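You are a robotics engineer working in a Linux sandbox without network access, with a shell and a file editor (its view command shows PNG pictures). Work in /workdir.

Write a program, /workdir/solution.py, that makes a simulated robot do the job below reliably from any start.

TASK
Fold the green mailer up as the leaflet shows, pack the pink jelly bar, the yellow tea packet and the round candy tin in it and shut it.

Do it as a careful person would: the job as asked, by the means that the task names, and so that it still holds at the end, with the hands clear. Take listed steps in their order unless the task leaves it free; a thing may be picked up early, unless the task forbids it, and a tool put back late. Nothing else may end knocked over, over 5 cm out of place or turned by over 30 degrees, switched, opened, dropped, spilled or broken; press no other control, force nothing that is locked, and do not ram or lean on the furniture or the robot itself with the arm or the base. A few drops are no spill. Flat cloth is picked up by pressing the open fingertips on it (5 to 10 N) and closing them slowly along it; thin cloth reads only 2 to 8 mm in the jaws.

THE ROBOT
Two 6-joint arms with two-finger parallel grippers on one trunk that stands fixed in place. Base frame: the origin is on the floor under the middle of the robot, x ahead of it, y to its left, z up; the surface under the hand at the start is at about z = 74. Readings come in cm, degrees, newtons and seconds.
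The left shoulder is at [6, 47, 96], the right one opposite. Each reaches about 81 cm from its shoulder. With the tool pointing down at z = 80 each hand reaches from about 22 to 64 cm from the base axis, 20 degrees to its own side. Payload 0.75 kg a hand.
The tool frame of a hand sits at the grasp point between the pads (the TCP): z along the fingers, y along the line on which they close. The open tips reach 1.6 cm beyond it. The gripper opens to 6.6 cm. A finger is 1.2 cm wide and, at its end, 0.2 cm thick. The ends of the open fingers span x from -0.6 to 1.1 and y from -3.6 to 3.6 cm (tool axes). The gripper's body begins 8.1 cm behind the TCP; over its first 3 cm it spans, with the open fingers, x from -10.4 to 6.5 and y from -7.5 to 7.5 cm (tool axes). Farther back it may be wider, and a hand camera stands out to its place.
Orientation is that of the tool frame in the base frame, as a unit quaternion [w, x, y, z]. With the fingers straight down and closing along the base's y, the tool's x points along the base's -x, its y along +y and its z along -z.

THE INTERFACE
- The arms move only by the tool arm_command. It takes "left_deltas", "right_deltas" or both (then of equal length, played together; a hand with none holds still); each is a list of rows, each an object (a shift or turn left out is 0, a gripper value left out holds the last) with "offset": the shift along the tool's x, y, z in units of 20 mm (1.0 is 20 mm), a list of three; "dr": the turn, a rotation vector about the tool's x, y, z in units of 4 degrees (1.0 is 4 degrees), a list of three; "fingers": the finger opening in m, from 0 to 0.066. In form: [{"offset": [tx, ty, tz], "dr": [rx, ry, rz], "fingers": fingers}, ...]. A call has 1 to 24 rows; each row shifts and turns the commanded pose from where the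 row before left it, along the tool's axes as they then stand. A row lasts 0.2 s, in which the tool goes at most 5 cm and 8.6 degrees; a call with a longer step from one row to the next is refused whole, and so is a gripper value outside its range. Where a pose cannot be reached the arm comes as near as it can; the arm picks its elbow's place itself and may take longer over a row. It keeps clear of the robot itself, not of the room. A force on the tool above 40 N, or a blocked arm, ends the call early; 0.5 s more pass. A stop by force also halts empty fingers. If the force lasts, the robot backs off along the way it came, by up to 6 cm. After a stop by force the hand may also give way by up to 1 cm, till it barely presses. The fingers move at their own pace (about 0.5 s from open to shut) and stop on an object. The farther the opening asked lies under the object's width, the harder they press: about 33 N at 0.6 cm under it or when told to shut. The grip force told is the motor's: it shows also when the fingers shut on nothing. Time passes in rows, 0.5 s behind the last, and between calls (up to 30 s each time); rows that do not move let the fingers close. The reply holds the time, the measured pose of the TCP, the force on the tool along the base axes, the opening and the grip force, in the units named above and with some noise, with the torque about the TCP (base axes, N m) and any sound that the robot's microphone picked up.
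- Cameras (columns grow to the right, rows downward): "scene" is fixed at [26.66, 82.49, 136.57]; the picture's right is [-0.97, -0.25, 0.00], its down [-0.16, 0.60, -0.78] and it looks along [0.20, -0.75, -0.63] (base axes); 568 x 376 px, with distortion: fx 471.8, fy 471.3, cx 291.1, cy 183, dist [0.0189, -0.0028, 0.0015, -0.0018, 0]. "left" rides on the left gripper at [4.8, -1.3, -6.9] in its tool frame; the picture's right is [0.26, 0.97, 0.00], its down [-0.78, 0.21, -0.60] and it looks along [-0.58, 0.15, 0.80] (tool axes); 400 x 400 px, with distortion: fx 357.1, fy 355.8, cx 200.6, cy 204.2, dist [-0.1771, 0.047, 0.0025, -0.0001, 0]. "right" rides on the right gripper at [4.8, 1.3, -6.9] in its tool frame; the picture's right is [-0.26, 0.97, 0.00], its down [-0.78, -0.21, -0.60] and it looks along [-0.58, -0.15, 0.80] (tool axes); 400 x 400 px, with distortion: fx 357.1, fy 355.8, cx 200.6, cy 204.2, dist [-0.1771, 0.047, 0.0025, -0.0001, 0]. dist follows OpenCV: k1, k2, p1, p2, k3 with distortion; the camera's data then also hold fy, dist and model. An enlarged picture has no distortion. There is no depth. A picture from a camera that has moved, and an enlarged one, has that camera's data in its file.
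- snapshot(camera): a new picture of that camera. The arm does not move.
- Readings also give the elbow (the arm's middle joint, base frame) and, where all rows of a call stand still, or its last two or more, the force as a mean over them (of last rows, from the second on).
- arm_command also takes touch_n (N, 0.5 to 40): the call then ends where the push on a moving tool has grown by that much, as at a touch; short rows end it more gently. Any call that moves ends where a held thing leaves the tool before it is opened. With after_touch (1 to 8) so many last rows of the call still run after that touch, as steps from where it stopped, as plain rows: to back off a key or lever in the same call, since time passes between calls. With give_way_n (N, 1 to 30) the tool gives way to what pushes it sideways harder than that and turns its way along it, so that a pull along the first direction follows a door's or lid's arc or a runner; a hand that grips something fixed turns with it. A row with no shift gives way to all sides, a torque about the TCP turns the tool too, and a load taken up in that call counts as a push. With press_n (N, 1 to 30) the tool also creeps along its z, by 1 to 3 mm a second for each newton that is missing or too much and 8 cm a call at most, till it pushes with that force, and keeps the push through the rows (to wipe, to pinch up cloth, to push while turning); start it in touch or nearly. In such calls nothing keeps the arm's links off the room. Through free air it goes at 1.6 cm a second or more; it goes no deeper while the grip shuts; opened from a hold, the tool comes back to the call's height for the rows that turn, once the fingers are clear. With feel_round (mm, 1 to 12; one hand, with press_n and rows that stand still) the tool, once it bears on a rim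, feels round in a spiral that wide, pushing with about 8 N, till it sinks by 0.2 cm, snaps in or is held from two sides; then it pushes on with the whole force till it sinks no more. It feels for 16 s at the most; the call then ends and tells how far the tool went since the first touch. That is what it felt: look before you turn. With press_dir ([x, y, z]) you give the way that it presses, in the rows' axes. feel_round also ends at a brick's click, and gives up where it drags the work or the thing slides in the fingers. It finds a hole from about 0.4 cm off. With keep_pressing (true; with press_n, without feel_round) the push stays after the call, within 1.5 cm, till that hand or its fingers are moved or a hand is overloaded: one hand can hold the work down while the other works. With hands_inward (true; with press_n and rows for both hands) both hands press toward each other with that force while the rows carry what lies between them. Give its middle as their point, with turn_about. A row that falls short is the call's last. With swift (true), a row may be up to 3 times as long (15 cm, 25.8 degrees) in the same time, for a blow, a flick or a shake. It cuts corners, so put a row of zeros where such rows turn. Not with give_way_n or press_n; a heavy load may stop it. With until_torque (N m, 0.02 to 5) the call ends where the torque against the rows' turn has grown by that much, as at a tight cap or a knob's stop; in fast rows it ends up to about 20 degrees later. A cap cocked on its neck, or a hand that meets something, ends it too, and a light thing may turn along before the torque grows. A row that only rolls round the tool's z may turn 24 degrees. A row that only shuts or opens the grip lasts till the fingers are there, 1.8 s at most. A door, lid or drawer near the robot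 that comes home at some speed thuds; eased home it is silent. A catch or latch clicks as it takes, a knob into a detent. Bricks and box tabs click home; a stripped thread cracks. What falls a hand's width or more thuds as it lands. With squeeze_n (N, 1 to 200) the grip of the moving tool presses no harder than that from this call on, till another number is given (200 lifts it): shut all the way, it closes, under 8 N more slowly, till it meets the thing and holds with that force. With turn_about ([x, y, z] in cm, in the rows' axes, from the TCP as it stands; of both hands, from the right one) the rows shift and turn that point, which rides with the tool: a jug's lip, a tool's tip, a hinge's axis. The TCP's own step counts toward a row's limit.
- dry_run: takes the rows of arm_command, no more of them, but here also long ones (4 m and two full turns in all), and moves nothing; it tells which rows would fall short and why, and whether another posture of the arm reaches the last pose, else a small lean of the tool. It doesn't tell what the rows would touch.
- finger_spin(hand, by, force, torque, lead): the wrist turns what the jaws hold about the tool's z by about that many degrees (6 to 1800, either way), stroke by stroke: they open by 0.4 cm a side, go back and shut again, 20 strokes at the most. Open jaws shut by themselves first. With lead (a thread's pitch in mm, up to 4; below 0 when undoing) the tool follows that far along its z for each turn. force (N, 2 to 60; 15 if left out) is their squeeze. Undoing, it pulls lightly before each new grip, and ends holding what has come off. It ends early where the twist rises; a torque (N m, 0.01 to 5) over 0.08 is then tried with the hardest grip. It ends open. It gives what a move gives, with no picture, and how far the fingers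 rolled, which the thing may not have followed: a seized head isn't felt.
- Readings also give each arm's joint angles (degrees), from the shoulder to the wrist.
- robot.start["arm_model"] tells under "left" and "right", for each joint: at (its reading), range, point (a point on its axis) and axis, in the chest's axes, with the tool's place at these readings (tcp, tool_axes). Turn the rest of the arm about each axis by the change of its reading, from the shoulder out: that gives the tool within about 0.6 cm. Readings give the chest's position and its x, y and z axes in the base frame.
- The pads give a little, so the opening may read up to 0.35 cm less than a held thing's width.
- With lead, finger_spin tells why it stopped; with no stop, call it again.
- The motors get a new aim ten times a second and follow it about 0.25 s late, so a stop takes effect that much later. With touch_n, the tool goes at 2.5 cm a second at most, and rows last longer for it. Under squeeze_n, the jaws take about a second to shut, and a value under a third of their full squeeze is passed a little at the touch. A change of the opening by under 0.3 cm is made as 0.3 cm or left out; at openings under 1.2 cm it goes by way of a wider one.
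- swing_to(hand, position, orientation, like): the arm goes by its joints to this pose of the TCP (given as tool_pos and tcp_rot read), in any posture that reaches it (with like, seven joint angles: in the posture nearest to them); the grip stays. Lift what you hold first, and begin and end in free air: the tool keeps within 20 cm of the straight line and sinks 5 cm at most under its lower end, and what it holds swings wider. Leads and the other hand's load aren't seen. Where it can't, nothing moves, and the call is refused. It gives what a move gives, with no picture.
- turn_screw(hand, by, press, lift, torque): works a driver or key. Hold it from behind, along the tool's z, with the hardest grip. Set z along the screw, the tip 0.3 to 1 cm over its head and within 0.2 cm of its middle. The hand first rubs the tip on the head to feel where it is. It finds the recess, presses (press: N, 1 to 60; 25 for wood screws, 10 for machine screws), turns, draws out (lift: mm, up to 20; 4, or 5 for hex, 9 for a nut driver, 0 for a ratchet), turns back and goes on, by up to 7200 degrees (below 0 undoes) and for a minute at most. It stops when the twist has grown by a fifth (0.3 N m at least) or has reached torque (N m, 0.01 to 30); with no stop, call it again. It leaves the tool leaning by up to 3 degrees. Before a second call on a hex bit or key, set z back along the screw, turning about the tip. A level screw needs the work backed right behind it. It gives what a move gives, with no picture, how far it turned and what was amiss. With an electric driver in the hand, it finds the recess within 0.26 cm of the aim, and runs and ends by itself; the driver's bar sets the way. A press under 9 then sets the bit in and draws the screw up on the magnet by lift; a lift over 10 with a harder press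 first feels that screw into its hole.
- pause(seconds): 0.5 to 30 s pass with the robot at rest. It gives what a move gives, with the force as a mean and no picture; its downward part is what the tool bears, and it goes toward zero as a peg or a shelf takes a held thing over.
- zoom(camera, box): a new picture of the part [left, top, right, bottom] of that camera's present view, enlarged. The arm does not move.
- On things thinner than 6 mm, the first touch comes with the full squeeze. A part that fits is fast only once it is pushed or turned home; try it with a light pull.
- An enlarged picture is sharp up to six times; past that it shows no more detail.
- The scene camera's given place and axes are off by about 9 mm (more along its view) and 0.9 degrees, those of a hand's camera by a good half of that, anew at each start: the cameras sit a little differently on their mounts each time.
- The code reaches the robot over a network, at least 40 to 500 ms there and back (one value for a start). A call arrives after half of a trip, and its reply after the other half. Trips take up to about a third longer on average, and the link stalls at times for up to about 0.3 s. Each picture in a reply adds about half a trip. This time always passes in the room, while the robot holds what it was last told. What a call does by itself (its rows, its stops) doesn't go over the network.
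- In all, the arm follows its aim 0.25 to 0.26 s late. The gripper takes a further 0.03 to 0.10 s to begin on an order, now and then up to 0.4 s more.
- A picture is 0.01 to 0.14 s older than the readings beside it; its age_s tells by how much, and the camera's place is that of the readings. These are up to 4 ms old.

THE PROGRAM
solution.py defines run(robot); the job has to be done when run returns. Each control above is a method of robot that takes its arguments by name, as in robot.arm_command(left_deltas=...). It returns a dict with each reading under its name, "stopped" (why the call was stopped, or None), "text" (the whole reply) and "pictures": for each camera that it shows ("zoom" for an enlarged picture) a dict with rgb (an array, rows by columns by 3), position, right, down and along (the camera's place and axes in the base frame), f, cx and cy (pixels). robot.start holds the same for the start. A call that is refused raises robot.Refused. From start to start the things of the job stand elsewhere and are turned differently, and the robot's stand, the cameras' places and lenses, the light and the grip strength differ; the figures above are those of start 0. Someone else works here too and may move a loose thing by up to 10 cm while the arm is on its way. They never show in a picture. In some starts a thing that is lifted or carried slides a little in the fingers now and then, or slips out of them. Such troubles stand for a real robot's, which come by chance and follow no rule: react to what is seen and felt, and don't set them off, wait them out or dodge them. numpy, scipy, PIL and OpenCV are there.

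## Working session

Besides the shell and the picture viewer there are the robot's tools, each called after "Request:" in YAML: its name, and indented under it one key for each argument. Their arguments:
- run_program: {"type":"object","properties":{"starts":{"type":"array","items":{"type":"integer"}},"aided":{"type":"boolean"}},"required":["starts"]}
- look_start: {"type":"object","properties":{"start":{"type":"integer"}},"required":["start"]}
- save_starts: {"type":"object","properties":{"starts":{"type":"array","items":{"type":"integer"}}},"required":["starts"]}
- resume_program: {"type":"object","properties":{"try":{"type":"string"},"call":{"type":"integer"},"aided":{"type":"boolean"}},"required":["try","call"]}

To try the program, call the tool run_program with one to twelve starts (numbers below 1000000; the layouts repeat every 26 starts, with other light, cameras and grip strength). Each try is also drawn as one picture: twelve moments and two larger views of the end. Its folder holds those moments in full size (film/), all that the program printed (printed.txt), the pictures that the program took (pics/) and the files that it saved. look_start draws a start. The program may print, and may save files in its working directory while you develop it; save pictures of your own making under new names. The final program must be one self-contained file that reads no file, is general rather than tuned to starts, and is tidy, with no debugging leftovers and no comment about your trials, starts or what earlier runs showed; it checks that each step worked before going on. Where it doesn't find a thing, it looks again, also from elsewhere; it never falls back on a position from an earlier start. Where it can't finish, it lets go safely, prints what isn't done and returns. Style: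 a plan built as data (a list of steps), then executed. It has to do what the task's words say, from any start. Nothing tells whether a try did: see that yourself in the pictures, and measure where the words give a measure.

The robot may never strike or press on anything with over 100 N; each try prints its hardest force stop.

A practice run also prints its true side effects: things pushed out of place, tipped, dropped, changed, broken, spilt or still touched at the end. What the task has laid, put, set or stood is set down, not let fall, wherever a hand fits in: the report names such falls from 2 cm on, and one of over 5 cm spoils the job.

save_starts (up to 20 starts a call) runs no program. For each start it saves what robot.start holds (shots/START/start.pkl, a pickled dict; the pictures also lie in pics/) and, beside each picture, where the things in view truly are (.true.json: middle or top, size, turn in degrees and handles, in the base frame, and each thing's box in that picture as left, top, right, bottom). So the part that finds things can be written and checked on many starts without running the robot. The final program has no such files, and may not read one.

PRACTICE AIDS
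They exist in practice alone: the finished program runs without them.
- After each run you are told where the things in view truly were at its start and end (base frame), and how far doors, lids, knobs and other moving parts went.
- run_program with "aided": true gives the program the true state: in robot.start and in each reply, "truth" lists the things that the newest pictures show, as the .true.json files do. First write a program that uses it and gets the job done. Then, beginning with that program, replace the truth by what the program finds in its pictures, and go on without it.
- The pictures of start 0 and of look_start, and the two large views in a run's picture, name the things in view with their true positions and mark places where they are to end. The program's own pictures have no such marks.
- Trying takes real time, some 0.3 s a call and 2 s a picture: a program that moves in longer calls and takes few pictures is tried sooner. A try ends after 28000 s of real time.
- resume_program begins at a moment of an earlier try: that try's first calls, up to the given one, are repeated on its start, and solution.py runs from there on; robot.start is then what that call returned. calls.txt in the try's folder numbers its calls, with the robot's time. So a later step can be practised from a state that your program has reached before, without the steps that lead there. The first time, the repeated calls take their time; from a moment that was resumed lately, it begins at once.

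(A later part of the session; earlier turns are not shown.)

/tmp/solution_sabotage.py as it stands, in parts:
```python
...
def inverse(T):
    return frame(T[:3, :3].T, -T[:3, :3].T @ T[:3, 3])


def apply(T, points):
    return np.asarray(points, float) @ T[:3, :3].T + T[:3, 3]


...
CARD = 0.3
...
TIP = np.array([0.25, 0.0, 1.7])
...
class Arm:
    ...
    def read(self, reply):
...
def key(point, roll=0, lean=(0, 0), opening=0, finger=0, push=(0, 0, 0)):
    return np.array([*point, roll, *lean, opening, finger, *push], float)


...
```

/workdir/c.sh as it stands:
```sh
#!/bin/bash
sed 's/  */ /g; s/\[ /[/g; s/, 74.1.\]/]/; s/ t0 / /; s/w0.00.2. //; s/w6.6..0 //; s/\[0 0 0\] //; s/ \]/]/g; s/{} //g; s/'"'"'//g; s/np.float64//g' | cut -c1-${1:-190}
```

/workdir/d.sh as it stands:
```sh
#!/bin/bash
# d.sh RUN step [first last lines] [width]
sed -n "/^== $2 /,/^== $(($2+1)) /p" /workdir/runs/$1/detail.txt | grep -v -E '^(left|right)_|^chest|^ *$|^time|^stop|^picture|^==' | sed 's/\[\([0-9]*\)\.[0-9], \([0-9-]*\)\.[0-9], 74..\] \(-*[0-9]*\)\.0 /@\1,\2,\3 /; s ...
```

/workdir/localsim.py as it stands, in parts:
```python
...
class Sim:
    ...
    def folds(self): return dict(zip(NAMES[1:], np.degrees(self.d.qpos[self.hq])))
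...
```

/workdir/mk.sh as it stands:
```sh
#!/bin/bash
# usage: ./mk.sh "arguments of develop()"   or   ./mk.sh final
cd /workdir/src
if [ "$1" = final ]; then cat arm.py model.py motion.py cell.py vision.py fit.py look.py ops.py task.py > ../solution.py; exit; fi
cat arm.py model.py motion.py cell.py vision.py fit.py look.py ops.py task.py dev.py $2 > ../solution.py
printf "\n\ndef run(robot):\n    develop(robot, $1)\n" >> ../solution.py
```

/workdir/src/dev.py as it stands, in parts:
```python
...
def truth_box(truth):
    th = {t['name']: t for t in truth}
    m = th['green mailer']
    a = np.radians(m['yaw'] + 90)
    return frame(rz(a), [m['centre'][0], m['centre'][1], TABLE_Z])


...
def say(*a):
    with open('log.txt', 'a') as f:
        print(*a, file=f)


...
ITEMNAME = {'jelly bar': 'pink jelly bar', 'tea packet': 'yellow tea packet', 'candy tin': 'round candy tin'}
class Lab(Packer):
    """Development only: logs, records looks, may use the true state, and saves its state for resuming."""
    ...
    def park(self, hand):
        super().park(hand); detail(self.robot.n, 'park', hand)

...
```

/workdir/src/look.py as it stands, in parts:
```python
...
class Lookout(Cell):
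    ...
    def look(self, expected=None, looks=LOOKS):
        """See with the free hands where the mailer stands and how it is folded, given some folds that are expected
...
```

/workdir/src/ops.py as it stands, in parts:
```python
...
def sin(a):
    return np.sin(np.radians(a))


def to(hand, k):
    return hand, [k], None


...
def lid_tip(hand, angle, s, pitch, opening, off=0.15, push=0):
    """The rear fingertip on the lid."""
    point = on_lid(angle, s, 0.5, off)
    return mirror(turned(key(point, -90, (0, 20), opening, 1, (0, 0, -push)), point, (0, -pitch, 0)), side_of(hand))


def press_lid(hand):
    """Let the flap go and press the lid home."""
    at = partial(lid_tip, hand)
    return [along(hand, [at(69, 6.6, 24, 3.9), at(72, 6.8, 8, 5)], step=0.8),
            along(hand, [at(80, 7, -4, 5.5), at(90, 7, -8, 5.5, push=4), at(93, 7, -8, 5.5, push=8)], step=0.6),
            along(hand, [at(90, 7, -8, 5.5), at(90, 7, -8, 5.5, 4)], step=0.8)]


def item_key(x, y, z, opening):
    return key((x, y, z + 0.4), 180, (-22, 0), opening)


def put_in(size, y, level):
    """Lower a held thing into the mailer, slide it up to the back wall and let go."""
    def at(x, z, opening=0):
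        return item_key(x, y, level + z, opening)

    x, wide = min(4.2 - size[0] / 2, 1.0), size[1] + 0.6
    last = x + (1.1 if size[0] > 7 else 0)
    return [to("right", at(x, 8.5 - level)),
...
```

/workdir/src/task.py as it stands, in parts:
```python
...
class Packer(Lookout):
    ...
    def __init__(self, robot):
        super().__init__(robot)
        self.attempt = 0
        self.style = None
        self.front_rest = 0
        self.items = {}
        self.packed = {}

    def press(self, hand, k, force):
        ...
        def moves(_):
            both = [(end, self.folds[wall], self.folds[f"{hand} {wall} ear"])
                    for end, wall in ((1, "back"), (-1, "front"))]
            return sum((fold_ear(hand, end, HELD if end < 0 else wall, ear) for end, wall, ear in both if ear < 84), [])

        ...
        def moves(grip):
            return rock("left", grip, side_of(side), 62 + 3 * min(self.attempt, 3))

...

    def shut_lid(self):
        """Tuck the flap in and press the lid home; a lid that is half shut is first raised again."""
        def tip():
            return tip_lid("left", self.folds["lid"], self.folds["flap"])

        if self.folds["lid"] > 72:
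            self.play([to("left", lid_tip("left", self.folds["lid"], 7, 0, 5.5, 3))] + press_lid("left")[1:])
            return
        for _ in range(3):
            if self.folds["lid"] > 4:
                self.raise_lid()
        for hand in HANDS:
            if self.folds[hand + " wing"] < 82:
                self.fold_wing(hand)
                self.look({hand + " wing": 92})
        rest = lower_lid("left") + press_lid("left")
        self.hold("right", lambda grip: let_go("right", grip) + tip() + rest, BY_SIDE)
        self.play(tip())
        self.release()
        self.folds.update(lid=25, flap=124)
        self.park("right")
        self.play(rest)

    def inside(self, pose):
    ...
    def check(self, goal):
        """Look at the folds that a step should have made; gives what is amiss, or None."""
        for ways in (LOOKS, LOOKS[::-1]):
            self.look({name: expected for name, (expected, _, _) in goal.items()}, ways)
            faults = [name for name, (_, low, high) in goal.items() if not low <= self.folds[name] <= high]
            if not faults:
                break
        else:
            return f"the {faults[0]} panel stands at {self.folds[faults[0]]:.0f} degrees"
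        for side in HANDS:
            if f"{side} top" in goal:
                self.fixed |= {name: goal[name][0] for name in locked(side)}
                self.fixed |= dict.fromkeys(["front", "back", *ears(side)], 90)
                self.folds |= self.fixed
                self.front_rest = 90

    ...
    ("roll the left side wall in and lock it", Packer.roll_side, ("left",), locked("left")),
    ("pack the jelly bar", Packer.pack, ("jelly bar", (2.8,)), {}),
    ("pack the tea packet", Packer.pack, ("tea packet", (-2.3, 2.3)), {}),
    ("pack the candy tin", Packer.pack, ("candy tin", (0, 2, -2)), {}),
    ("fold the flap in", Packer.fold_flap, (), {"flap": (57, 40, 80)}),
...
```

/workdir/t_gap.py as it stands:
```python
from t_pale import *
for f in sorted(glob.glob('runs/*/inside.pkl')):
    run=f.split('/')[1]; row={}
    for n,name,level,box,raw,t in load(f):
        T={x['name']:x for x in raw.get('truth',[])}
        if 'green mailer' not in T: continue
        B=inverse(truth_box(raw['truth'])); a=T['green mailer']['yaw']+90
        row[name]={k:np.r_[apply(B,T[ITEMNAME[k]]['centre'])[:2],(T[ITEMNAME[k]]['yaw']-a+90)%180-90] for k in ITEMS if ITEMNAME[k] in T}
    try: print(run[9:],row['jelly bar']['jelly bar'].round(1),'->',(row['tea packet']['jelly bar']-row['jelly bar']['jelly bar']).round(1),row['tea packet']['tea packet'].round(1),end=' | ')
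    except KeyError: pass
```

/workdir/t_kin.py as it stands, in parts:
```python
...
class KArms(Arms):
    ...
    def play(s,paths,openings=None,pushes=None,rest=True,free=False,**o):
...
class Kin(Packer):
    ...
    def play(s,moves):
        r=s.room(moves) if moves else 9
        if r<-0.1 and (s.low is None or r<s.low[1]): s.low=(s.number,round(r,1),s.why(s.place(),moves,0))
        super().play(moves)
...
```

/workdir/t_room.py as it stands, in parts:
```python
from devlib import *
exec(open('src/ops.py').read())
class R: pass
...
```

```bash
cd /workdir && python t_gap.py 2>&1 | tail -3; echo; grep -h -A12 '^== 20' runs/084_start120/detail.txt | tail -5 | cut -c1-160; tail -22 runs/084_start120/detail.txt | cut -c1-170; ls runs/*/state12.pkl
```

```text
1 [1.  2.4 0. ] -> [-0.   0.4 -4. ] [ 0.8 -2.6 -1. ] | 21 [1.  2.6 1. ] -> [-0.   0.1 -1. ] [ 1.2 -2.7  0. ] | 4 [0.9 2.6 1. ] -> [-0.   0.5 -5. ] [ 1.1 -2.5  0. ] | 6 [0.9 2.5 0. ] -> [ 0.   0.2 -1. ] [ 0.5 -2.6  0. ] | 9 [1.  2.4 0. ] -> [-0.2  0.4 -5. ] [ 0.9 -2.5 -1. ] | 10 [1.  2.6 0. ] -> [-0.1  0.4 -3. ] [ 0.6 -2.3  0. ] | 28 [1.  2.6 0. ] -> [-0.4  0.1  0. ] [ 0.5 -2.4  1. ] | 48 [ 0.9  2.3 -1. ] -> [-0.1  0.9 -7. ] [ 0.8 -2.5  0. ] | 49 [0.9 2.7 1. ] -> [ 0.1  0.1 -1. ] [ 0.9 -2.3  1. ] | 51 [1.  2.7 0. ] -> [-0.1  0.3 -2. ] [ 0.9 -2.5  0. ] | 54 [0.4 2.5 2. ] -> [ 0.2  0.5 -3. ] [ 0.9 -2.4 -3. ] | 62 [ 0.9  2.3 -1. ] -> [-0.   0.4  0. ] [ 0.3 -2.7  0. ] | 65 [1.  2.7 1. ] -> [-0.2  0.1 -1. ] [ 0.7 -2.4  0. ] | 74 [1.  2.5 0. ] -> [-0.3  0.2  0. ] [ 0.8 -2.4  0. ] | 75 [ 1.   2.4 -1. ] -> [-0.2  0.2 -4. ] [ 0.5 -2.4 -2. ] | 76 [1.  2.5 1. ] -> [-0.2  1.  -7. ] [ 0.8 -2.3 -2. ] | 77 [1.  2.6 1. ] -> [-0.2  0.3 -3. ] [ 0.8 -2.3 -1. ] | 78 [0.9 2.8 0. ] -> [ 0.   0.5 -4. ] [ 0.8 -2.1 -1. ] | 79 [1.  2.2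 0. ] -> [-0.3  1.2 -4. ] [ 0.9 -2.3 -1. ] | 81 [1.1 2.7 0. ] -> [-0.1  0.4 -4. ] [ 0.9 -2.1 -1. ] | 82 [1.  2.4 0. ] -> [-0.   0.6 -2. ] [ 1.  -2.7 -1. ] | 84 [1.  2.2 1. ] -> [ -0.4   1.3 -14. ] [ 1.  -2.4  0. ] | 85 [1.  2.4 0. ] -> [-0.   0.3 -2. ] [ 1.3 -2.5 -1. ] | 86 [0.9 2.4 0. ] -> [ 0.1  0.3 -1. ] [ 0.8 -2.6  0. ] | 87 [0.9 2.3 0. ] -> [-0.1  0.6 -4. ] [ 0.5 -2.6  0. ] | 88 [1.  2.8 0. ] -> [-0.  0. -1.] [ 0.7 -2.3 -1. ] | 89 [1.  2.2 0. ] -> [-0.1  0.8 -3. ] [ 0.9 -2.2  0. ] | 100 [-0.1  1.9  1. ] -> [ 0.6  2.  -8. ] [ 0.7 -2.5  0. ] | 101 [1.  2.6 0. ] -> [-0.   0.1 -1. ] [ 0.9 -2.6  0. ] | 102 [1.1 2.6 0. ] -> [-0.2  0.3  0. ] [ 1.  -2.2  0. ] | 103 [1.  2.8 0. ] -> [-0.   0.3 -2. ] [ 0.9 -2.2  0. ] | 106 [ 0.9  2.6 -1. ] -> [0.1 0.2 0. ] [ 0.6 -2.2 -1. ] | 109 [1.  2.4 1. ] -> [ -0.4   1.1 -12. ] [ 0.5 -2.1 -1. ] | 90 [0.9 2.7 0. ] -> [ 0.1  0.1 -1. ] [ 0.6 -2.4  0. ] | 91 [1.  2.5 0. ] -> [-0.1  0.4  0. ] [ 0.6 -2.2  0. ] | 92 [1.  2.5 0. ] -> [-0.1  0.4 -3. ] [ 0.6 -2.3  0. ] | 95 [0.9 2.6 0. ] -> [ 0.   0.3 -2. ] [ 0.6 -2.6  0. ] | 
517 park right
518 1162.4 go l [-0.09  0.16 10.86] lag0.7 w3.23/1 [-1 -3  6] [38.0, 2.9, 74.1] -60.0 t0 bw=91 fw=89 lfe=89 liw=99 llw=93 low=90 lwt=80 l=48 rlw=93 rwt=80 tf=11
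519 1164.1 go l [-1.06  0.21  9.35] lag0.7 w3.23/2 [ 3 14  5] [38.2, 3.1, 74.1] -60.0 t0 bw=91 fw=89 lfe=90 liw=99 llw=92 low=90 lwt=80 l=63 rfe=89 rlw=93 rwt=8
520 1166.1 go l [-1.16  0.36  8.08] lag0.2 w5.02/1 [ 0  1 -5] [38.2, 3.1, 74.1] -60.0 t0 bw=92 fw=89 lfe=90 liw=99 llw=92 low=90 lwt=80 l=73 rfe=89 rlw=93 rwt=8
521 1168.7 go l [-1.9   0.65  5.84] lag0.2 w5.55/0 [-1  7 14] [37.8, 3.1, 74.1] -61.0 t0 bw=91 fw=89 lfe=89 liw=99 llw=92 low=90 lwt=80 l=92 rfe=89 rlw=93 rwt=8
500 1119.6 go l [ 3.38  8.91 11.14] lag0.4 w4.48/0 [-11   9   5] [43.4, -0.9, 74.1] -83.0 t0 bw=90 fw=90 lbe=90 llw=65 lwt=80 l=-11 rbe=90 rfe=90 riw=99 rlw=93 row=90 rwt
501 1121.2 go l [ 3.67  6.06 11.54] lag0.2 w3.19/1 [-13  12   6] [43.6, -0.9, 74.3] -83.0 t1 bw=91 fw=90 lbe=90 llw=110 lwt=80 l=-14 rbe=90 rfe=90 riw=99 rlw=93 row=90 rw
502 1123.4 go l [ 6.55  4.81 11.57] lag0.9 w0.38/29 [-5 11  5] [44.0, -1.2, 74.5] -85.0 t2 fw=90 llw=172 lwt=80 l=-11 rbe=90 rfe=90 riw=98 rlw=93 row=90 rwt=82 tf=54  
503 1125.4 go l [ 1.21  9.94 10.96] lag0.5 w6.00/0 [ 13 -10  -9] [43.8, -1.2, 74.1] -84.0 t0 bw=90 fw=90 lbe=90 llw=93 low=90 lwt=80 rbe=90 rfe=90 riw=99 rlw=93 row=90 rw
506 LOOK l m0 [43.7 -0.9  6.3] l=-10 fl=51 lw=95 rw=95 miss [ 0.15 -0.12] 0.8 true 
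== 20 shut the lid
drag [43.72 -0.86  6.26] -> [38.  3. 30.]
508 1136.8 dragged r [-0.76 -7.59  4.03] lag0.0 w0.84/29 [-4 -3  3] [37.9, 2.8, 74.2] -60.0 t0 bw=90 fw=90 liw=99 lwt=80 l=-12 rbe=90 rfe=90 riw=99 rlw=93 row=90 rwt=81  
511 LOOK l m0 [37.8  3.1 29.9] l=-11 fl=54 lw=97 rw=95 miss [ 0.   -0.22] 0.5 true 
512 1144.5 to l [ 7.96  0.67 14.32] lag0.8 w5.51/0 [ 4 -5  1] [37.9, 2.9, 74.2] -60.0 t0 bw=90 fw=90 llw=93 l=-12 rbe=90 rfe=90 riw=100 rlw=93 row=90 rwt=81 tf=54  
513 1146.9 go l [ 3.54  0.35 12.6 ] lag0.2 w4.86/0 [  8 -19  -1] [37.9, 2.9, 74.2] -60.0 t0 bw=91 fw=90 llw=93 l=16 rbe=90 rfe=90 riw=100 rlw=93 row=90 rwt=81 tf=83  
514 1148.7 go l [ 2.02  0.15 12.43] lag0.7 w3.19/1 [  2 -17   3] [38.0, 2.8, 74.1] -60.0 t0 bw=91 fw=90 llw=93 l=27 rbe=90 rfe=90 riw=100 rlw=93 row=90 rwt=81 tf=116  
515 1151.5 go r [-3.83 -7.78  8.22] lag0.2 w3.38/0 [11  5 -7] [38.0, 2.8, 74.1] -60.0 t0 bw=91 fw=89 llw=93 lwt=80 l=26 rbe=90 rfe=89 riw=99 rlw=93 row=90 rwt=80 tf=117  
517 park right
518 1162.4 go l [-0.09  0.16 10.86] lag0.7 w3.23/1 [-1 -3  6] [38.0, 2.9, 74.1] -60.0 t0 bw=91 fw=89 lfe=89 liw=99 llw=93 low=90 lwt=80 l=48 rlw=93 rwt=80 tf=119  
519 1164.1 go l [-1.06  0.21  9.35] lag0.7 w3.23/2 [ 3 14  5] [38.2, 3.1, 74.1] -60.0 t0 bw=91 fw=89 lfe=90 liw=99 llw=92 low=90 lwt=80 l=63 rfe=89 rlw=93 rwt=80 tf=118  
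520 1166.1 go l [-1.16  0.36  8.08] lag0.2 w5.02/1 [ 0  1 -5] [38.2, 3.1, 74.1] -60.0 t0 bw=92 fw=89 lfe=90 liw=99 llw=92 low=90 lwt=80 l=73 rfe=89 rlw=93 rwt=80 tf=102  
521 1168.7 go l [-1.9   0.65  5.84] lag0.2 w5.55/0 [-1  7 14] [37.8, 3.1, 74.1] -61.0 t0 bw=91 fw=89 lfe=89 liw=99 llw=92 low=90 lwt=80 l=92 rfe=89 rlw=93 rwt=80 tf=88  
522 1171.1 go l [-1.76  0.56  9.53] lag0.4 w5.62/0 [ 0  2 -8] [37.8, 3.1, 74.1] -60.0 t0 bw=91 fw=89 lfe=89 liw=99 llw=92 low=90 lwt=80 l=92 rfe=89 rlw=93 rwt=80 tf=88  
527 LOOK lr m0 [37.6  3.5 29.1] l=94 fl=106 lw=97 rw=95 miss [ 0.01 -0.01] -0.0 true lw=92
529 park left
530 park right
runs/061_start14/state12.pkl
runs/061_start22/state12.pkl
runs/061_start6/state12.pkl
runs/061_start7/state12.pkl
runs/062_start1/state12.pkl
runs/062_start21/state12.pkl
runs/062_start4/state12.pkl
runs/062_start6/state12.pkl
runs/062_start9/state12.pkl
runs/067_start10/state12.pkl
runs/067_start28/state12.pkl
runs/067_start38/state12.pkl
runs/067_start48/state12.pkl
runs/067_start49/state12.pkl
runs/067_start51/state12.pkl
runs/068_start54/state12.pkl
runs/068_start62/state12.pkl
runs/068_start65/state12.pkl
runs/068_start74/state12.pkl
runs/068_start75/state12.pkl
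runs/068_start76/state12.pkl
runs/068_start77/state12.pkl
runs/069_start78/state12.pkl
runs/069_start79/state12.pkl
runs/069_start81/state12.pkl
runs/069_start82/state12.pkl
runs/069_start84/state12.pkl
runs/069_start85/state12.pkl
runs/069_start86/state12.pkl
runs/069_start87/state12.pkl
runs/069_start88/state12.pkl
runs/069_start89/state12.pkl
runs/076_start100/state12.pkl
runs/076_start101/state12.pkl
runs/076_start102/state12.pkl
runs/076_start103/state12.pkl
runs/076_start106/state12.pkl
runs/076_start109/state12.pkl
runs/076_start90/state12.pkl
runs/076_start91/state12.pkl
runs/076_start92/state12.pkl
runs/076_start95/state12.pkl
runs/078_start92/state12.pkl
runs/079_start92/state12.pkl
runs/080_start92/state12.pkl
runs/081_start92/state12.pkl
runs/084_start120/state12.pkl
```

```bash
cd /workdir && python - <<'EOF'
import re
p='src/ops.py'; s=open(p).read()
s=s.replace('''def item_key(x, y, z, opening):
    return key((x, y, z + 0.4), 180, (-22, 0), opening)


def put_in(size, y, level):
    """Lower a held thing into the mailer, slide it up to the back wall and let go."""
    def at(x, z, opening=0):
        return item_key(x, y, level + z, opening)

    x, wide = min(4.2 - size[0] / 2, 1.0), size[1] + 0.6
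''','''def item_key(x, y, z, opening, lean=0):
    return key((x, y, z + 0.4), 180, (-22, lean), opening)


def put_in(size, y, level):
    """Lower a held thing into the mailer, leaning clear of a near side wall, slide it up to the back and let go."""
    def at(x, z, opening=0):
        return item_key(x, y, level + z + size[1] / 2 * sin(lean), opening, -np.sign(y) * lean)

    x, wide = min(4.2 - size[0] / 2, 1.0), size[1] + 0.6
    lean = np.interp(abs(y) + size[1] / 2, (4.4, 5.2), (0, 8))
''')
open(p,'w').write(s)
p='src/task.py'; s=open(p).read()
s=s.replace('("jelly bar", (2.8,))','("jelly bar", (3.4,))').replace('("tea packet", (-2.3, 2.3))','("tea packet", (-2.5, 2.5))').replace('("candy tin", (0, 2, -2))','("candy tin", (0.5, 2, -2))')
s=s.replace('''        self.front_rest = 0
        self.items = {}
''','''        self.front_rest = 0
        self.lid_felt = np.inf
        self.items = {}
''')
s=s.replace('''    def shut_lid(self):
''','''    def press_home(self, moves):
        """Make these moves, of which the last leaves the pressed lid, and feel how far down the lid goes."""
        self.play(moves[:-1])
        arm = self.arms["left"]
        x, _, z = apply(inverse(self.box) @ arm.true, TIP + [0, arm.width / 2, 0])
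        self.lid_felt = np.degrees(np.arctan2(5.15 - x, z - 5.95 - CARD / 2))
        self.play(moves[-1:])

    def shut_lid(self):
''')
s=s.replace('''            self.play([to("left", lid_tip("left", self.folds["lid"], 7, 0, 5.5, 3))] + press_lid("left")[1:])
''','''            self.press_home([to("left", lid_tip("left", self.folds["lid"], 7, 0, 5.5, 3))] + press_lid("left")[1:])
''')
s=s.replace('''        self.park("right")
        self.play(rest)
''','''        self.park("right")
        self.press_home(rest)
''')
s=s.replace('''            self.look({name: expected for name, (expected, _, _) in goal.items()}, ways)
''','''            self.look({name: expected for name, (expected, _, _) in goal.items()}, ways)
            self.folds["lid"] = min(self.folds["lid"], self.lid_felt)
''')
open(p,'w').write(s)
EOF
grep -n "lid_felt" src/*.py; for f in runs/0[67]*/detail.txt runs/084*/detail.txt; do sed -n '/^== 20/,$p' $f | grep ' go l' | tail -2 | head -1 | sed 's/.*go l \[\([^]]*\)\].* l=\([0-9]*\).*/\1 \2/' ; done | awk 'NF==4{a=atan2(5.15-$1,$3-6.1)*57.3; printf "%.0f/%s ", a, $4}'
```

```text
src/task.py:13:        self.lid_felt = np.inf
src/task.py:324:        self.lid_felt = np.degrees(np.arctan2(5.15 - x, z - 5.95 - CARD / 2))
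src/task.py:483:            self.folds["lid"] = min(self.folds["lid"], self.lid_felt)
91/91 92/91 91/91 93/91 93/91 91/92 94/91 93/91 93/92 91/91 92/91 92/91 91/91 92/91 92/91 93/91 94/91 92/91 92/91 93/92 93/91 92/92 92/91 93/91 91/91 93/91 93/91 92/92 92/91 87/87 92/92 92/91 92/92 92/91 93/91 92/91 92/91 92/91 90/92 92/91 92/91 93/91 93/91 93/91 92/92 
```

```bash
cd /workdir && ls runs/083_start120; grep -n -i -E "stop|force" runs/083_start120/calls.txt | head; tail -25 runs/083_start120/calls.txt | cut -c1-150; for f in runs/0[67]*/detail.txt; do sed -n '/^== 20/,$p' $f | grep ' go l' | tail -2 | head -1 | grep -q ' l=87' && echo $f && sed -n '/^== 20/,$p' $f | tail -9 | cut -c1-200; done
```

```text
calls.txt
film
film.png
pics
printed.txt
solution.py
380 973.7 s arm_command
381 975.9 s arm_command
382 977.9 s arm_command
383 981.9 s arm_command
384 982.1 s snapshot
385 987.0 s arm_command
386 989.3 s arm_command
387 989.6 s snapshot
388 994.2 s arm_command
389 996.6 s arm_command
390 998.6 s arm_command
391 1001.1 s arm_command
392 1005.7 s arm_command
393 1010.0 s arm_command
394 1012.2 s arm_command
395 1013.8 s arm_command
396 1015.6 s arm_command
397 1017.7 s arm_command
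398 1019.9 s arm_command
399 1023.5 s arm_command
400 1028.0 s arm_command
401 1028.3 s snapshot
402 1028.7 s snapshot
403 1034.8 s arm_command
404 1039.3 s arm_command
runs/070_start89/detail.txt
629 1252.5 go l [-0.77  0.42  8.36] lag0.4 w3.30/0 [ 1 -3  4] [50.3, 8.4, 74.1] -63.0 t0 bw=90 fw=91 lfe=90 liw=98 llw=92 low=90 lwt=81 l=74 rfe=90 riw=99 rlw=93 rwt=80 tf=79  
630 1254.3 go l [-0.71  0.54  7.83] lag0.6 w5.06/1 [-6 17  3] [50.3, 8.5, 74.1] -64.0 t0 bw=91 fw=91 lfe=90 liw=98 llw=92 low=90 lwt=81 l=78 rfe=90 riw=99 rlw=93 rwt=80 tf=69  
631 1256.1 go l [-1.26  0.6   6.44] lag0.9 w5.33/0 [ 4 -3 21] [50.2, 8.5, 74.1] -64.0 t0 bw=91 fw=91 lfe=90 liw=98 llw=92 low=90 lwt=81 l=87 rfe=90 riw=99 rlw=93 rwt=80 tf=39  
632 1258.1 go l [-1.66  0.57  9.59] lag0.5 w5.35/0 [ 0  2 -9] [50.2, 8.4, 74.1] -64.0 t0 bw=91 fw=91 lfe=90 liw=98 llw=92 low=90 lwt=81 l=68 rfe=90 riw=99 rlw=93 rwt=80 tf=55  
637 LOOK lr m0 [50.   8.  26.6] l=54 fl=56 lw=96 rw=108 miss [-0.43 -0.09] 0.8 true lw=92 rw=93
642 LOOK lr m0 [50.2  8.2 25.9] l=55 fl=52 lw=96 rw=108 miss [-0.19 -0.05] 0.0 true lw=92 rw=93
TROUBLE Trouble('the lid panel stands at 55 degrees')
643 park left
644 park right
```

```bash
cd /workdir && python - <<'EOF'
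p='src/task.py'; s=open(p).read()
s=s.replace('''        self.lid_felt = np.inf
''','''        self.lid_home = False
''')
s=s.replace('''        """Make these moves, of which the last leaves the pressed lid, and feel how far down the lid goes."""
''','''        """Make these moves, of which the last leaves the pressed lid, and feel whether the lid goes right down."""
''')
s=s.replace('''        self.lid_felt = np.degrees(np.arctan2(5.15 - x, z - 5.95 - CARD / 2))
''','''        self.lid_home = np.degrees(np.arctan2(5.15 - x, z - 5.95 - CARD / 2)) > 87
''')
s=s.replace('''            self.folds["lid"] = min(self.folds["lid"], self.lid_felt)
''','''            if not self.lid_home:
                self.folds["lid"] = min(self.folds["lid"], 80)
''')
open(p,'w').write(s)
EOF
grep -n "lid_home" src/*.py; nproc; export OMP_NUM_THREADS=1; cat devlib.py | head -30; (time python t_kin.py 0 3) 2>&1 | tail -6
```

```text
src/task.py:13:        self.lid_home = False
src/task.py:324:        self.lid_home = np.degrees(np.arctan2(5.15 - x, z - 5.95 - CARD / 2)) > 87
src/task.py:483:            if not self.lid_home:
2
import sys,pickle,json,glob
import numpy as np
np.set_printoptions(precision=2,suppress=True,linewidth=170)
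src=''.join(open(f'/workdir/src/{n}.py').read() for n in ['arm','model','motion','cell','vision','fit','look','ops','task','dev'])
exec(src)
from PIL import Image, ImageDraw
def fine_box(truth):
    B=truth_box(truth); P=[];Q=[]
    ref={'back wall':(5.15,0),'front wall':(-5.15,0),'lid':(10.95,0)}
    for n,s in(('left',1),('right',-1)):
        ref.update({n+' outer wall':(0,s*8.33),n+' wall top':(0,s*14.13),n+' inner wall':(0,s*14.79),n+' back ear':(8.13,s*8),n+' front ear':(-8.13,s*8)})
    for t in truth:
        if t['name'][13:] in ref: P.append(ref[t['name'][13:]]);Q.append(t['pivot'][:2])
    P=np.array(P);Q=np.array(Q);p=P-P.mean(0);q=Q-Q.mean(0)
    a=np.arctan2((p[:,0]*q[:,1]-p[:,1]*q[:,0]).sum(),(p*q).sum())
    return frame(rz(a),[*(Q.mean(0)-rz(a)[:2,:2]@P.mean(0)),74])
def overlay(view,frames,match=None,s=1):
    im=cv2.resize(view.rgb,None,fx=s,fy=s,interpolation=cv2.INTER_CUBIC).copy()
    if match is None: match=match_edges(view,frames,3)
    T=np.array([frames[n] for n in NAMES])[EDGE_PANEL]
    above = np.einsum("ni,ni->n", T[:, :3, 2], view.pose[:3,3] - T[:, :3, 3]) > CARD / 2
    px=view.project(np.einsum('nij,nj->ni',T,np.c_[EDGE_POINT,np.where(above,CARD,0),np.ones(len(T))])[:,:3])
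    for k in match[4]:
        cv2.circle(im,tuple(np.round((px[k]+.5)*s-.5).astype(int)),1,(255,0,0) if k in match[0] else (0,0,255),-1)
    return im
def sheet(ims,cols,path='/workdir/v/a.png'):
    h=max(i.shape[0] for i in ims);w=max(i.shape[1] for i in ims)
    W=np.zeros((h*((len(ims)+cols-1)//cols),w*cols,3),np.uint8)
    for k,i in enumerate(ims): W[h*(k//cols):h*(k//cols)+i.shape[0],w*(k%cols):w*(k%cols)+i.shape[1]]=i
    Image.fromarray(W).save(path)
0 sim868 cpu29 gap1.6@1 s2 d9 t10  
3 sim891 cpu28 gap1.6@1 s2 d10 t10  

real	0m56.730s
user	0m51.803s
sys	0m4.863s
```

```bash
cd /workdir && cat > /workdir/x_gap.py <<'EOF'


_seen = Lab.seen_inside


def seen_logged(self, name):
    seen = _seen(self, name)
    t = {x['name']: x for x in self.robot.last.get('truth', [])}
    if 'green mailer' in t:
        B = inverse(truth_box(list(t.values())))
        a = t['green mailer']['yaw'] + 90
        say('  GAP', *[(k[0:3], np.r_[apply(B, t[v]['centre']), (t[v]['yaw'] - a + 90) % 180 - 90].round(1).tolist(), t[v].get('tilt')) for k, v in ITEMNAME.items() if v in t and abs(apply(B, t[v]['centre'])[1]) < 8])
    return seen


Lab.seen_inside = seen_logged
EOF
./mk.sh "resume='084_start120'" /workdir/x_gap.py; grep -n '^1[12] ' runs/084_start120/log.txt
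```

```text
15:11 [332] roll the left side wall in a x1 t=805 cpu=72 [41 12 -4] lo=90 lt=81 li=98
18:12 [354] pack the jelly bar x2 t=898 cpu=76 [45  1 18] 
```

Request:
resume_program:
  try: "084_start120"
  call: 354
  aided: true

```text
start 120: the program ran to its end; ended at 1185 s after 173 calls; force stops 0; side effects: none; picture: runs/085_start120/film.png
truly, at the start (base frame, cm): green mailer middle [27.4, 8.4, 74.1], turned -60.0 degrees; pink jelly bar middle [36.2, -24.4, 75.8], turned -82.0 degrees; green mailer inside top [27.7, 8.6, 74.3], turned -60.0 degrees; yellow tea packet middle [43.7, -23.4, 75.8], turned -82.0 degrees; round candy tin middle [27.9, -25.5, 75.8], turned -82.0 degrees; green mailer right outer wall middle [32.9, -1.3, 74.1], turned to -0.0 degrees (shut 90.0, open 0.0); green mailer right front ear middle [25.6, -4.4, 74.1], turned to -0.0 degrees (shut 90.0, open 0.0); green mailer right wall top middle [34.5, -4.1, 74.1], turned to -0.0 degrees (shut 90.0, open 0.0); green mailer front wall middle [20.4, 4.5, 74.1], turned to -0.0 degrees (shut 90.0, open 0.0); green mailer right back ear middle [39.3, 3.5, 74.1], turned to 0.0 degrees (shut 90.0, open 0.0); green mailer right inner wall middle [36.1, -6.9, 74.1], turned to -0.0 degrees (shut 90.0, open 0.0); green mailer back wall middle [34.4, 12.4, 74.1], turned to -0.0 degrees (shut 90.0, open 0.0); preserves board middle [35.6, -24.5, 74.4], turned -82.0 degrees; green mailer right lid wing middle [45.8, 8.3, 74.1], turned to 0.0 degrees (shut 90.0, open 0.0); green mailer left outer wall middle [21.8, 18.2, 74.1], turned to -0.0 degrees (shut 90.0, open 0.0); green mailer lid middle [41.2, 16.3, 74.1], turned to -0.0 degrees (shut 90.0, open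 0.0)
truly, at the end (base frame, cm): preserves board middle [35.5, -24.5, 74.4], turned -82.0 degrees; green mailer right wall top middle [40.7, -5.5, 80.0], turned to 80.4 degrees (shut 90.0, open 0.0); green mailer right outer wall middle [40.9, -5.8, 77.1], turned to 89.6 degrees (shut 90.0, open 0.0); green mailer right inner wall middle [40.5, -5.2, 77.2], turned to 98.7 degrees (shut 90.0, open 0.0); green mailer front wall middle [32.3, -1.0, 77.0], turned to 89.2 degrees (shut 90.0, open 0.0); green mailer lid middle [36.8, 1.5, 79.7], turned to 91.4 degrees (shut 90.0, open 0.0); green mailer back wall middle [41.3, 4.0, 77.1], turned to 91.3 degrees (shut 90.0, open 0.0); green mailer left wall top middle [32.9, 8.5, 80.0], turned to 79.8 degrees (shut 90.0, open 0.0); green mailer left lid wing middle [33.4, 7.8, 77.6], turned to 92.5 degrees (shut 90.0, open 0.0)
truly, parts that move: green mailer right outer wall turns from 90 (shut) to 0 (open) degrees: -0 at the start, -1 to 90.4 on the way, 89.6 at the end; green mailer right front ear turns from 90 (shut) to 0 (open) degrees: -0 at the start, -10.2 to 166.2 on the way, 89.4 at the end; green mailer right wall top turns from 90 (shut) to 0 (open) degrees: -0 at the start, -0.8 to 99.1 on the way, 80.4 at the end; green mailer front wall turns from 90 (shut) to 0 (open) degrees: -0 at the start, -0 to 140.5 on the way, 89.2 at the end; green mailer right back ear turns from 90 (shut) to 0 (open) degrees: 0 at the start, -63.7 to 167 on the way, 89.5 at the end; green mailer right inner wall turns from 90 (shut) to 0 (open) degrees: -0 at the start, -0.1 to 110.8 on the way, 98.7 at the end; green mailer back wall turns from 90 (shut) to 0 (open) degrees: -0 at the start, -0 to 158.8 on the way, 91.3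 at the end; green mailer right lid wing turns from 90 (shut) to 0 (open) degrees: 0 at the start, -5.9 to 172 on the way, 93 at the end
```

```bash
cd /workdir && cp old/final_083.py solution.py; cat runs/085_start120/log.txt | cut -c1-170; ./d.sh 085_start120 13 1 40 120
```

```text
  ! 372 Trouble('the jelly bar is not in the hand') ['pack', 'pack', 'carry_in']
  GAP ('jel', [0.2, 2.5, 1.2, 6.0], 0)
401 INSIDE jelly bar [1.  3.4 0.3] 0 true [(array([0.02, 2.57, 1.2 ]), -174, 0)]
12 [354] pack the jelly bar x2 t=901 cpu=5 [43  0 -3] 
  GAP ('jel', [0.2, 2.8, 1.2, 5.0], 0) ('tea', [1.2, -3.0, 1.2, 0.0], 0)
13 [402] pack the tea packet x1 t=940 cpu=7 [43  0 -2] 
  GAP ('jel', [0.2, 2.8, 1.2, 5.0], 0) ('tea', [1.2, -3.0, 1.2, 0.0], 0) ('can', [0.8, 0.0, 3.0, 58.0], 0)
14 [423] pack the candy tin x1 t=980 cpu=9 [43  0 -2] 
15 [445] fold the flap in x1 t=1022 cpu=11 [43  0 -1] fl=56
16 [460] start the right wing's fold x1 t=1043 cpu=13 [43  0 -2] rw=42
17 [468] fold the right wing in x1 t=1062 cpu=15 [44  0 -1] rw=101
18 [477] start the left wing's fold x1 t=1103 cpu=18 [44  0  1] lw=42
19 [494] fold the left wing in x1 t=1122 cpu=19 [44 -1 -1] lw=95
20 [503] shut the lid x1 t=1171 cpu=24 [37  2 29] l=93 fl=88
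end [36.8, 1.5, 74.1] -61.0 t0 bw=91 fw=89 l=91 rbe=90 rfe=89 riw=99 rlw=93 row=90 rwt=80 tf=88
404 ITEM candy tin (array([27.7, -25. , 74.9]), 0) [([27.9, -25.5, 75.8], -82.0)]
404 ITEM tea packet (array([43.58, -22.88, 74.9]), 98) [([43.7, -23.4, 75.8], -82.0)]
GRASP tea packet [1.12 -22.41 2.78] 0.8
406 ITEM tea packet (array([43.73, -22.76, 74.9]), 97) [([43.7, -23.4, 75.8], -82.0)]
GRASP tea packet [1.27 -22.29 2.78] 0.8
412 LOOK l m0 [43.4 0.4 -2.1] l=-16 lw=6 miss [0.2 -0.13] 0.6 true lw=9
413 to r [0.8 -2.6 8.75] lag0.3 w4.33/6 [0 -1 1] @43,0,-93 bw=89 fw=89 lwt=80 l=-14 rbe=89 rfe=89 riw=98 row=90 rwt=82 
414 go r [1. -2.59 0.67] lag0.1 w4.33/6 [2 4 2] @43,0,-92 bw=89 fw=89 lbe=89 liw=99 low=90 l=-14 rbe=89 rfe=89 riw=98 ro
415 go r [1.05 -2.53 0.62] lag0.2 w5.02/0 [-5 -9 5] @43,-0,-92 bw=89 fw=89 lbe=89 liw=99 low=90 l=-14 rbe=89 rfe=89 riw=
416 go r [0.89 -2.64 8.6] lag0.4 w5.02/0 [-1 -2 -7] @43,-0,-92 bw=89 fw=89 lwt=80 l=-14 rbe=89 rfe=89 riw=98 row=90 rwt=
420 LOOK rl m0 [43.2 0.2 -1.9] l=-15 lw=10 miss [0.16 -0.1] 0.5 true 
422 SEEN tea packet True 25.1
422 INSIDE tea packet [1. -2.5 0.3] 0 true [(array([1.02, -2.87, 1.2]), 0, 0)]
```

```bash
cd /workdir && ./d.sh 085_start120 12 1 60 130; ./d.sh 084_start120 12 1 60 100 | tail -9
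```

```text
drag [41. 11.9 -4.37] -> [42. 0. 0.]
355 dragged r [-5.48 -2.09 4.13] lag0.2 w0.23/29 [2 4 -1] @42,-0,-91 t1 bw=89 fw=89 liw=99 low=90 lwt=80 l=-14 rbe=89 rfe=89 riw=9
356 go r [-5.45 -6.37 7.55] lag0.3 w3.42/0 [8 9 -8] @42,-0,-91 bw=89 fw=89 liw=99 lwt=80 l=-14 rbe=89 rfe=89 riw=98 row=90 rwt=82 
361 LOOK rl m0 [42.2 -0.2 -1.5] l=-15 lw=8 miss [0.13 -0.05] -0.1 true 
363 ITEM tea packet (array([43.68, -22.87, 74.9]), 97) [([43.7, -23.4, 75.8], -82.0)]
363 ITEM candy tin (array([27.7, -25. , 74.9]), 0) [([27.9, -25.5, 75.8], -82.0)]
363 ITEM jelly bar (array([36.09, -23.89, 74.9]), 97) [([36.2, -24.4, 75.8], -82.0)]
GRASP jelly bar [-5.65 -23.03 2.78] 0.8
365 ITEM jelly bar (array([36.17, -23.75, 74.9]), 97) [([36.2, -24.4, 75.8], -82.0)]
GRASP jelly bar [-5.57 -22.89 2.78] 0.8
371 LOOK l m0 [42.3 -0.2 -1.2] l=-15 lw=7 miss [0.19 -0.14] 0.4 true 
372 to r [-0.48 -4.35 9.02] lag7.4 w0.38/0 [-4 -6 -1] @42,-0,-92 bw=89 fw=89 lwt=80 l=-14 rbe=89 rfe=89 riw=98 row=90 rwt=82 
TROUBLE Trouble(the jelly bar is not in the hand)
378 LOOK lr m1 [42.2 -0.1 -1.9] l=-15 lw=9 miss [0.15 -0.07] 0.4 true 
380 ITEM tea packet (array([43.64, -22.86, 74.9]), 98) [([43.7, -23.4, 75.8], -82.0)]
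380 ITEM candy tin (array([27.8, -25. , 74.9]), 0) [([27.9, -25.5, 75.8], -82.0)]
380 ITEM jelly bar (array([39.97, -12.13, 74.]), 140) [([40.0, -12.6, 74.9], -40.0)]
GRASP jelly bar [-1.33 -12.86 2.36] 0.08
382 ITEM jelly bar (array([39.9 , -12.13, 74.]), 140) [([40.0, -12.6, 74.9], -40.0)]
GRASP jelly bar [-1.4 -12.86 2.36] 0.12
390 LOOK l m0 [42.4 -0.1 -0.9] l=-15 lw=6 miss [0.21 -0.16] 0.8 true 
392 to r [0.02 3.31 8.87] lag0.3 w3.38/3 [-10 -19 -2] @42,-0,-91 bw=89 fw=89 lbe=89 liw=99 llw=9 low=90 lwt=80 l=-14 riw=98 rwt=82
393 go r [1.31 3.81 1.16] lag0.5 w3.46/6 [3 8 4] @43,0,-93 bw=89 fw=89 lbe=89 liw=99 low=90 lwt=80 l=-14 rfe=89 riw=98 row=90 rwt=
394 go r [1.38 3.61 0.83] lag0.2 w3.95/0 [1 3 4] @43,0,-93 bw=89 fw=89 lbe=89 liw=99 low=90 lwt=80 rbe=89 rfe=89 riw=98 row=90 rwt
395 go r [0.21 3.38 8.69] lag0.4 w3.95/0 [1 -4 -8] @43,0,-93 bw=89 fw=89 lbe=89 liw=99 llw=9 low=90 lwt=80 l=-14 rfe=89 riw=98 rwt
399 LOOK rl m0 [43.4 0.4 -2.6] l=-15 lw=8 miss [0.18 -0.05] 0.8 true 
401 SEEN jelly bar True 25.1
382 ITEM jelly bar (array([40.22, -12.23, 74.]), 141) [([40.3, -12.8, 74.9], -39.0)]
GRASP jelly bar [-6.99 -11.08 1.88] -0.24
388 LOOK l m0 [43.9 0.2 18.1] l=-16 lw=9 miss [0.12 -0.18] 0.4 true 
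390 to r [-0.17 2.75 8.25] lag0.7 w3.38/6 [0 1 0] @43,0,-72 bw=89 fw=89 lbe=89 liw=99 llw=9 low=90 l
391 go r [1.5 3.13 1.16] lag0.7 w3.38/5 [1 2 5] @45,0,-72 bw=89 fw=89 lbe=89 liw=99 low=90 lwt=80 rb
392 go r [1.68 3. 1.03] lag0.6 w3.95/0 [7 7 6] @45,1,-72 bw=89 fw=89 lbe=89 liw=99 low=90 lwt=80 rbe
393 go r [0.26 2.89 8.74] lag0.2 w3.95/0 [3 2 -8] @44,0,-72 bw=89 fw=89 lbe=89 liw=99 llw=9 low=90 l
397 LOOK rl m0 [44.7 1.2 18.] l=-16 lw=9 miss [0.15 0.04] 0.3 true 
399 SEEN jelly bar True 19.1
```

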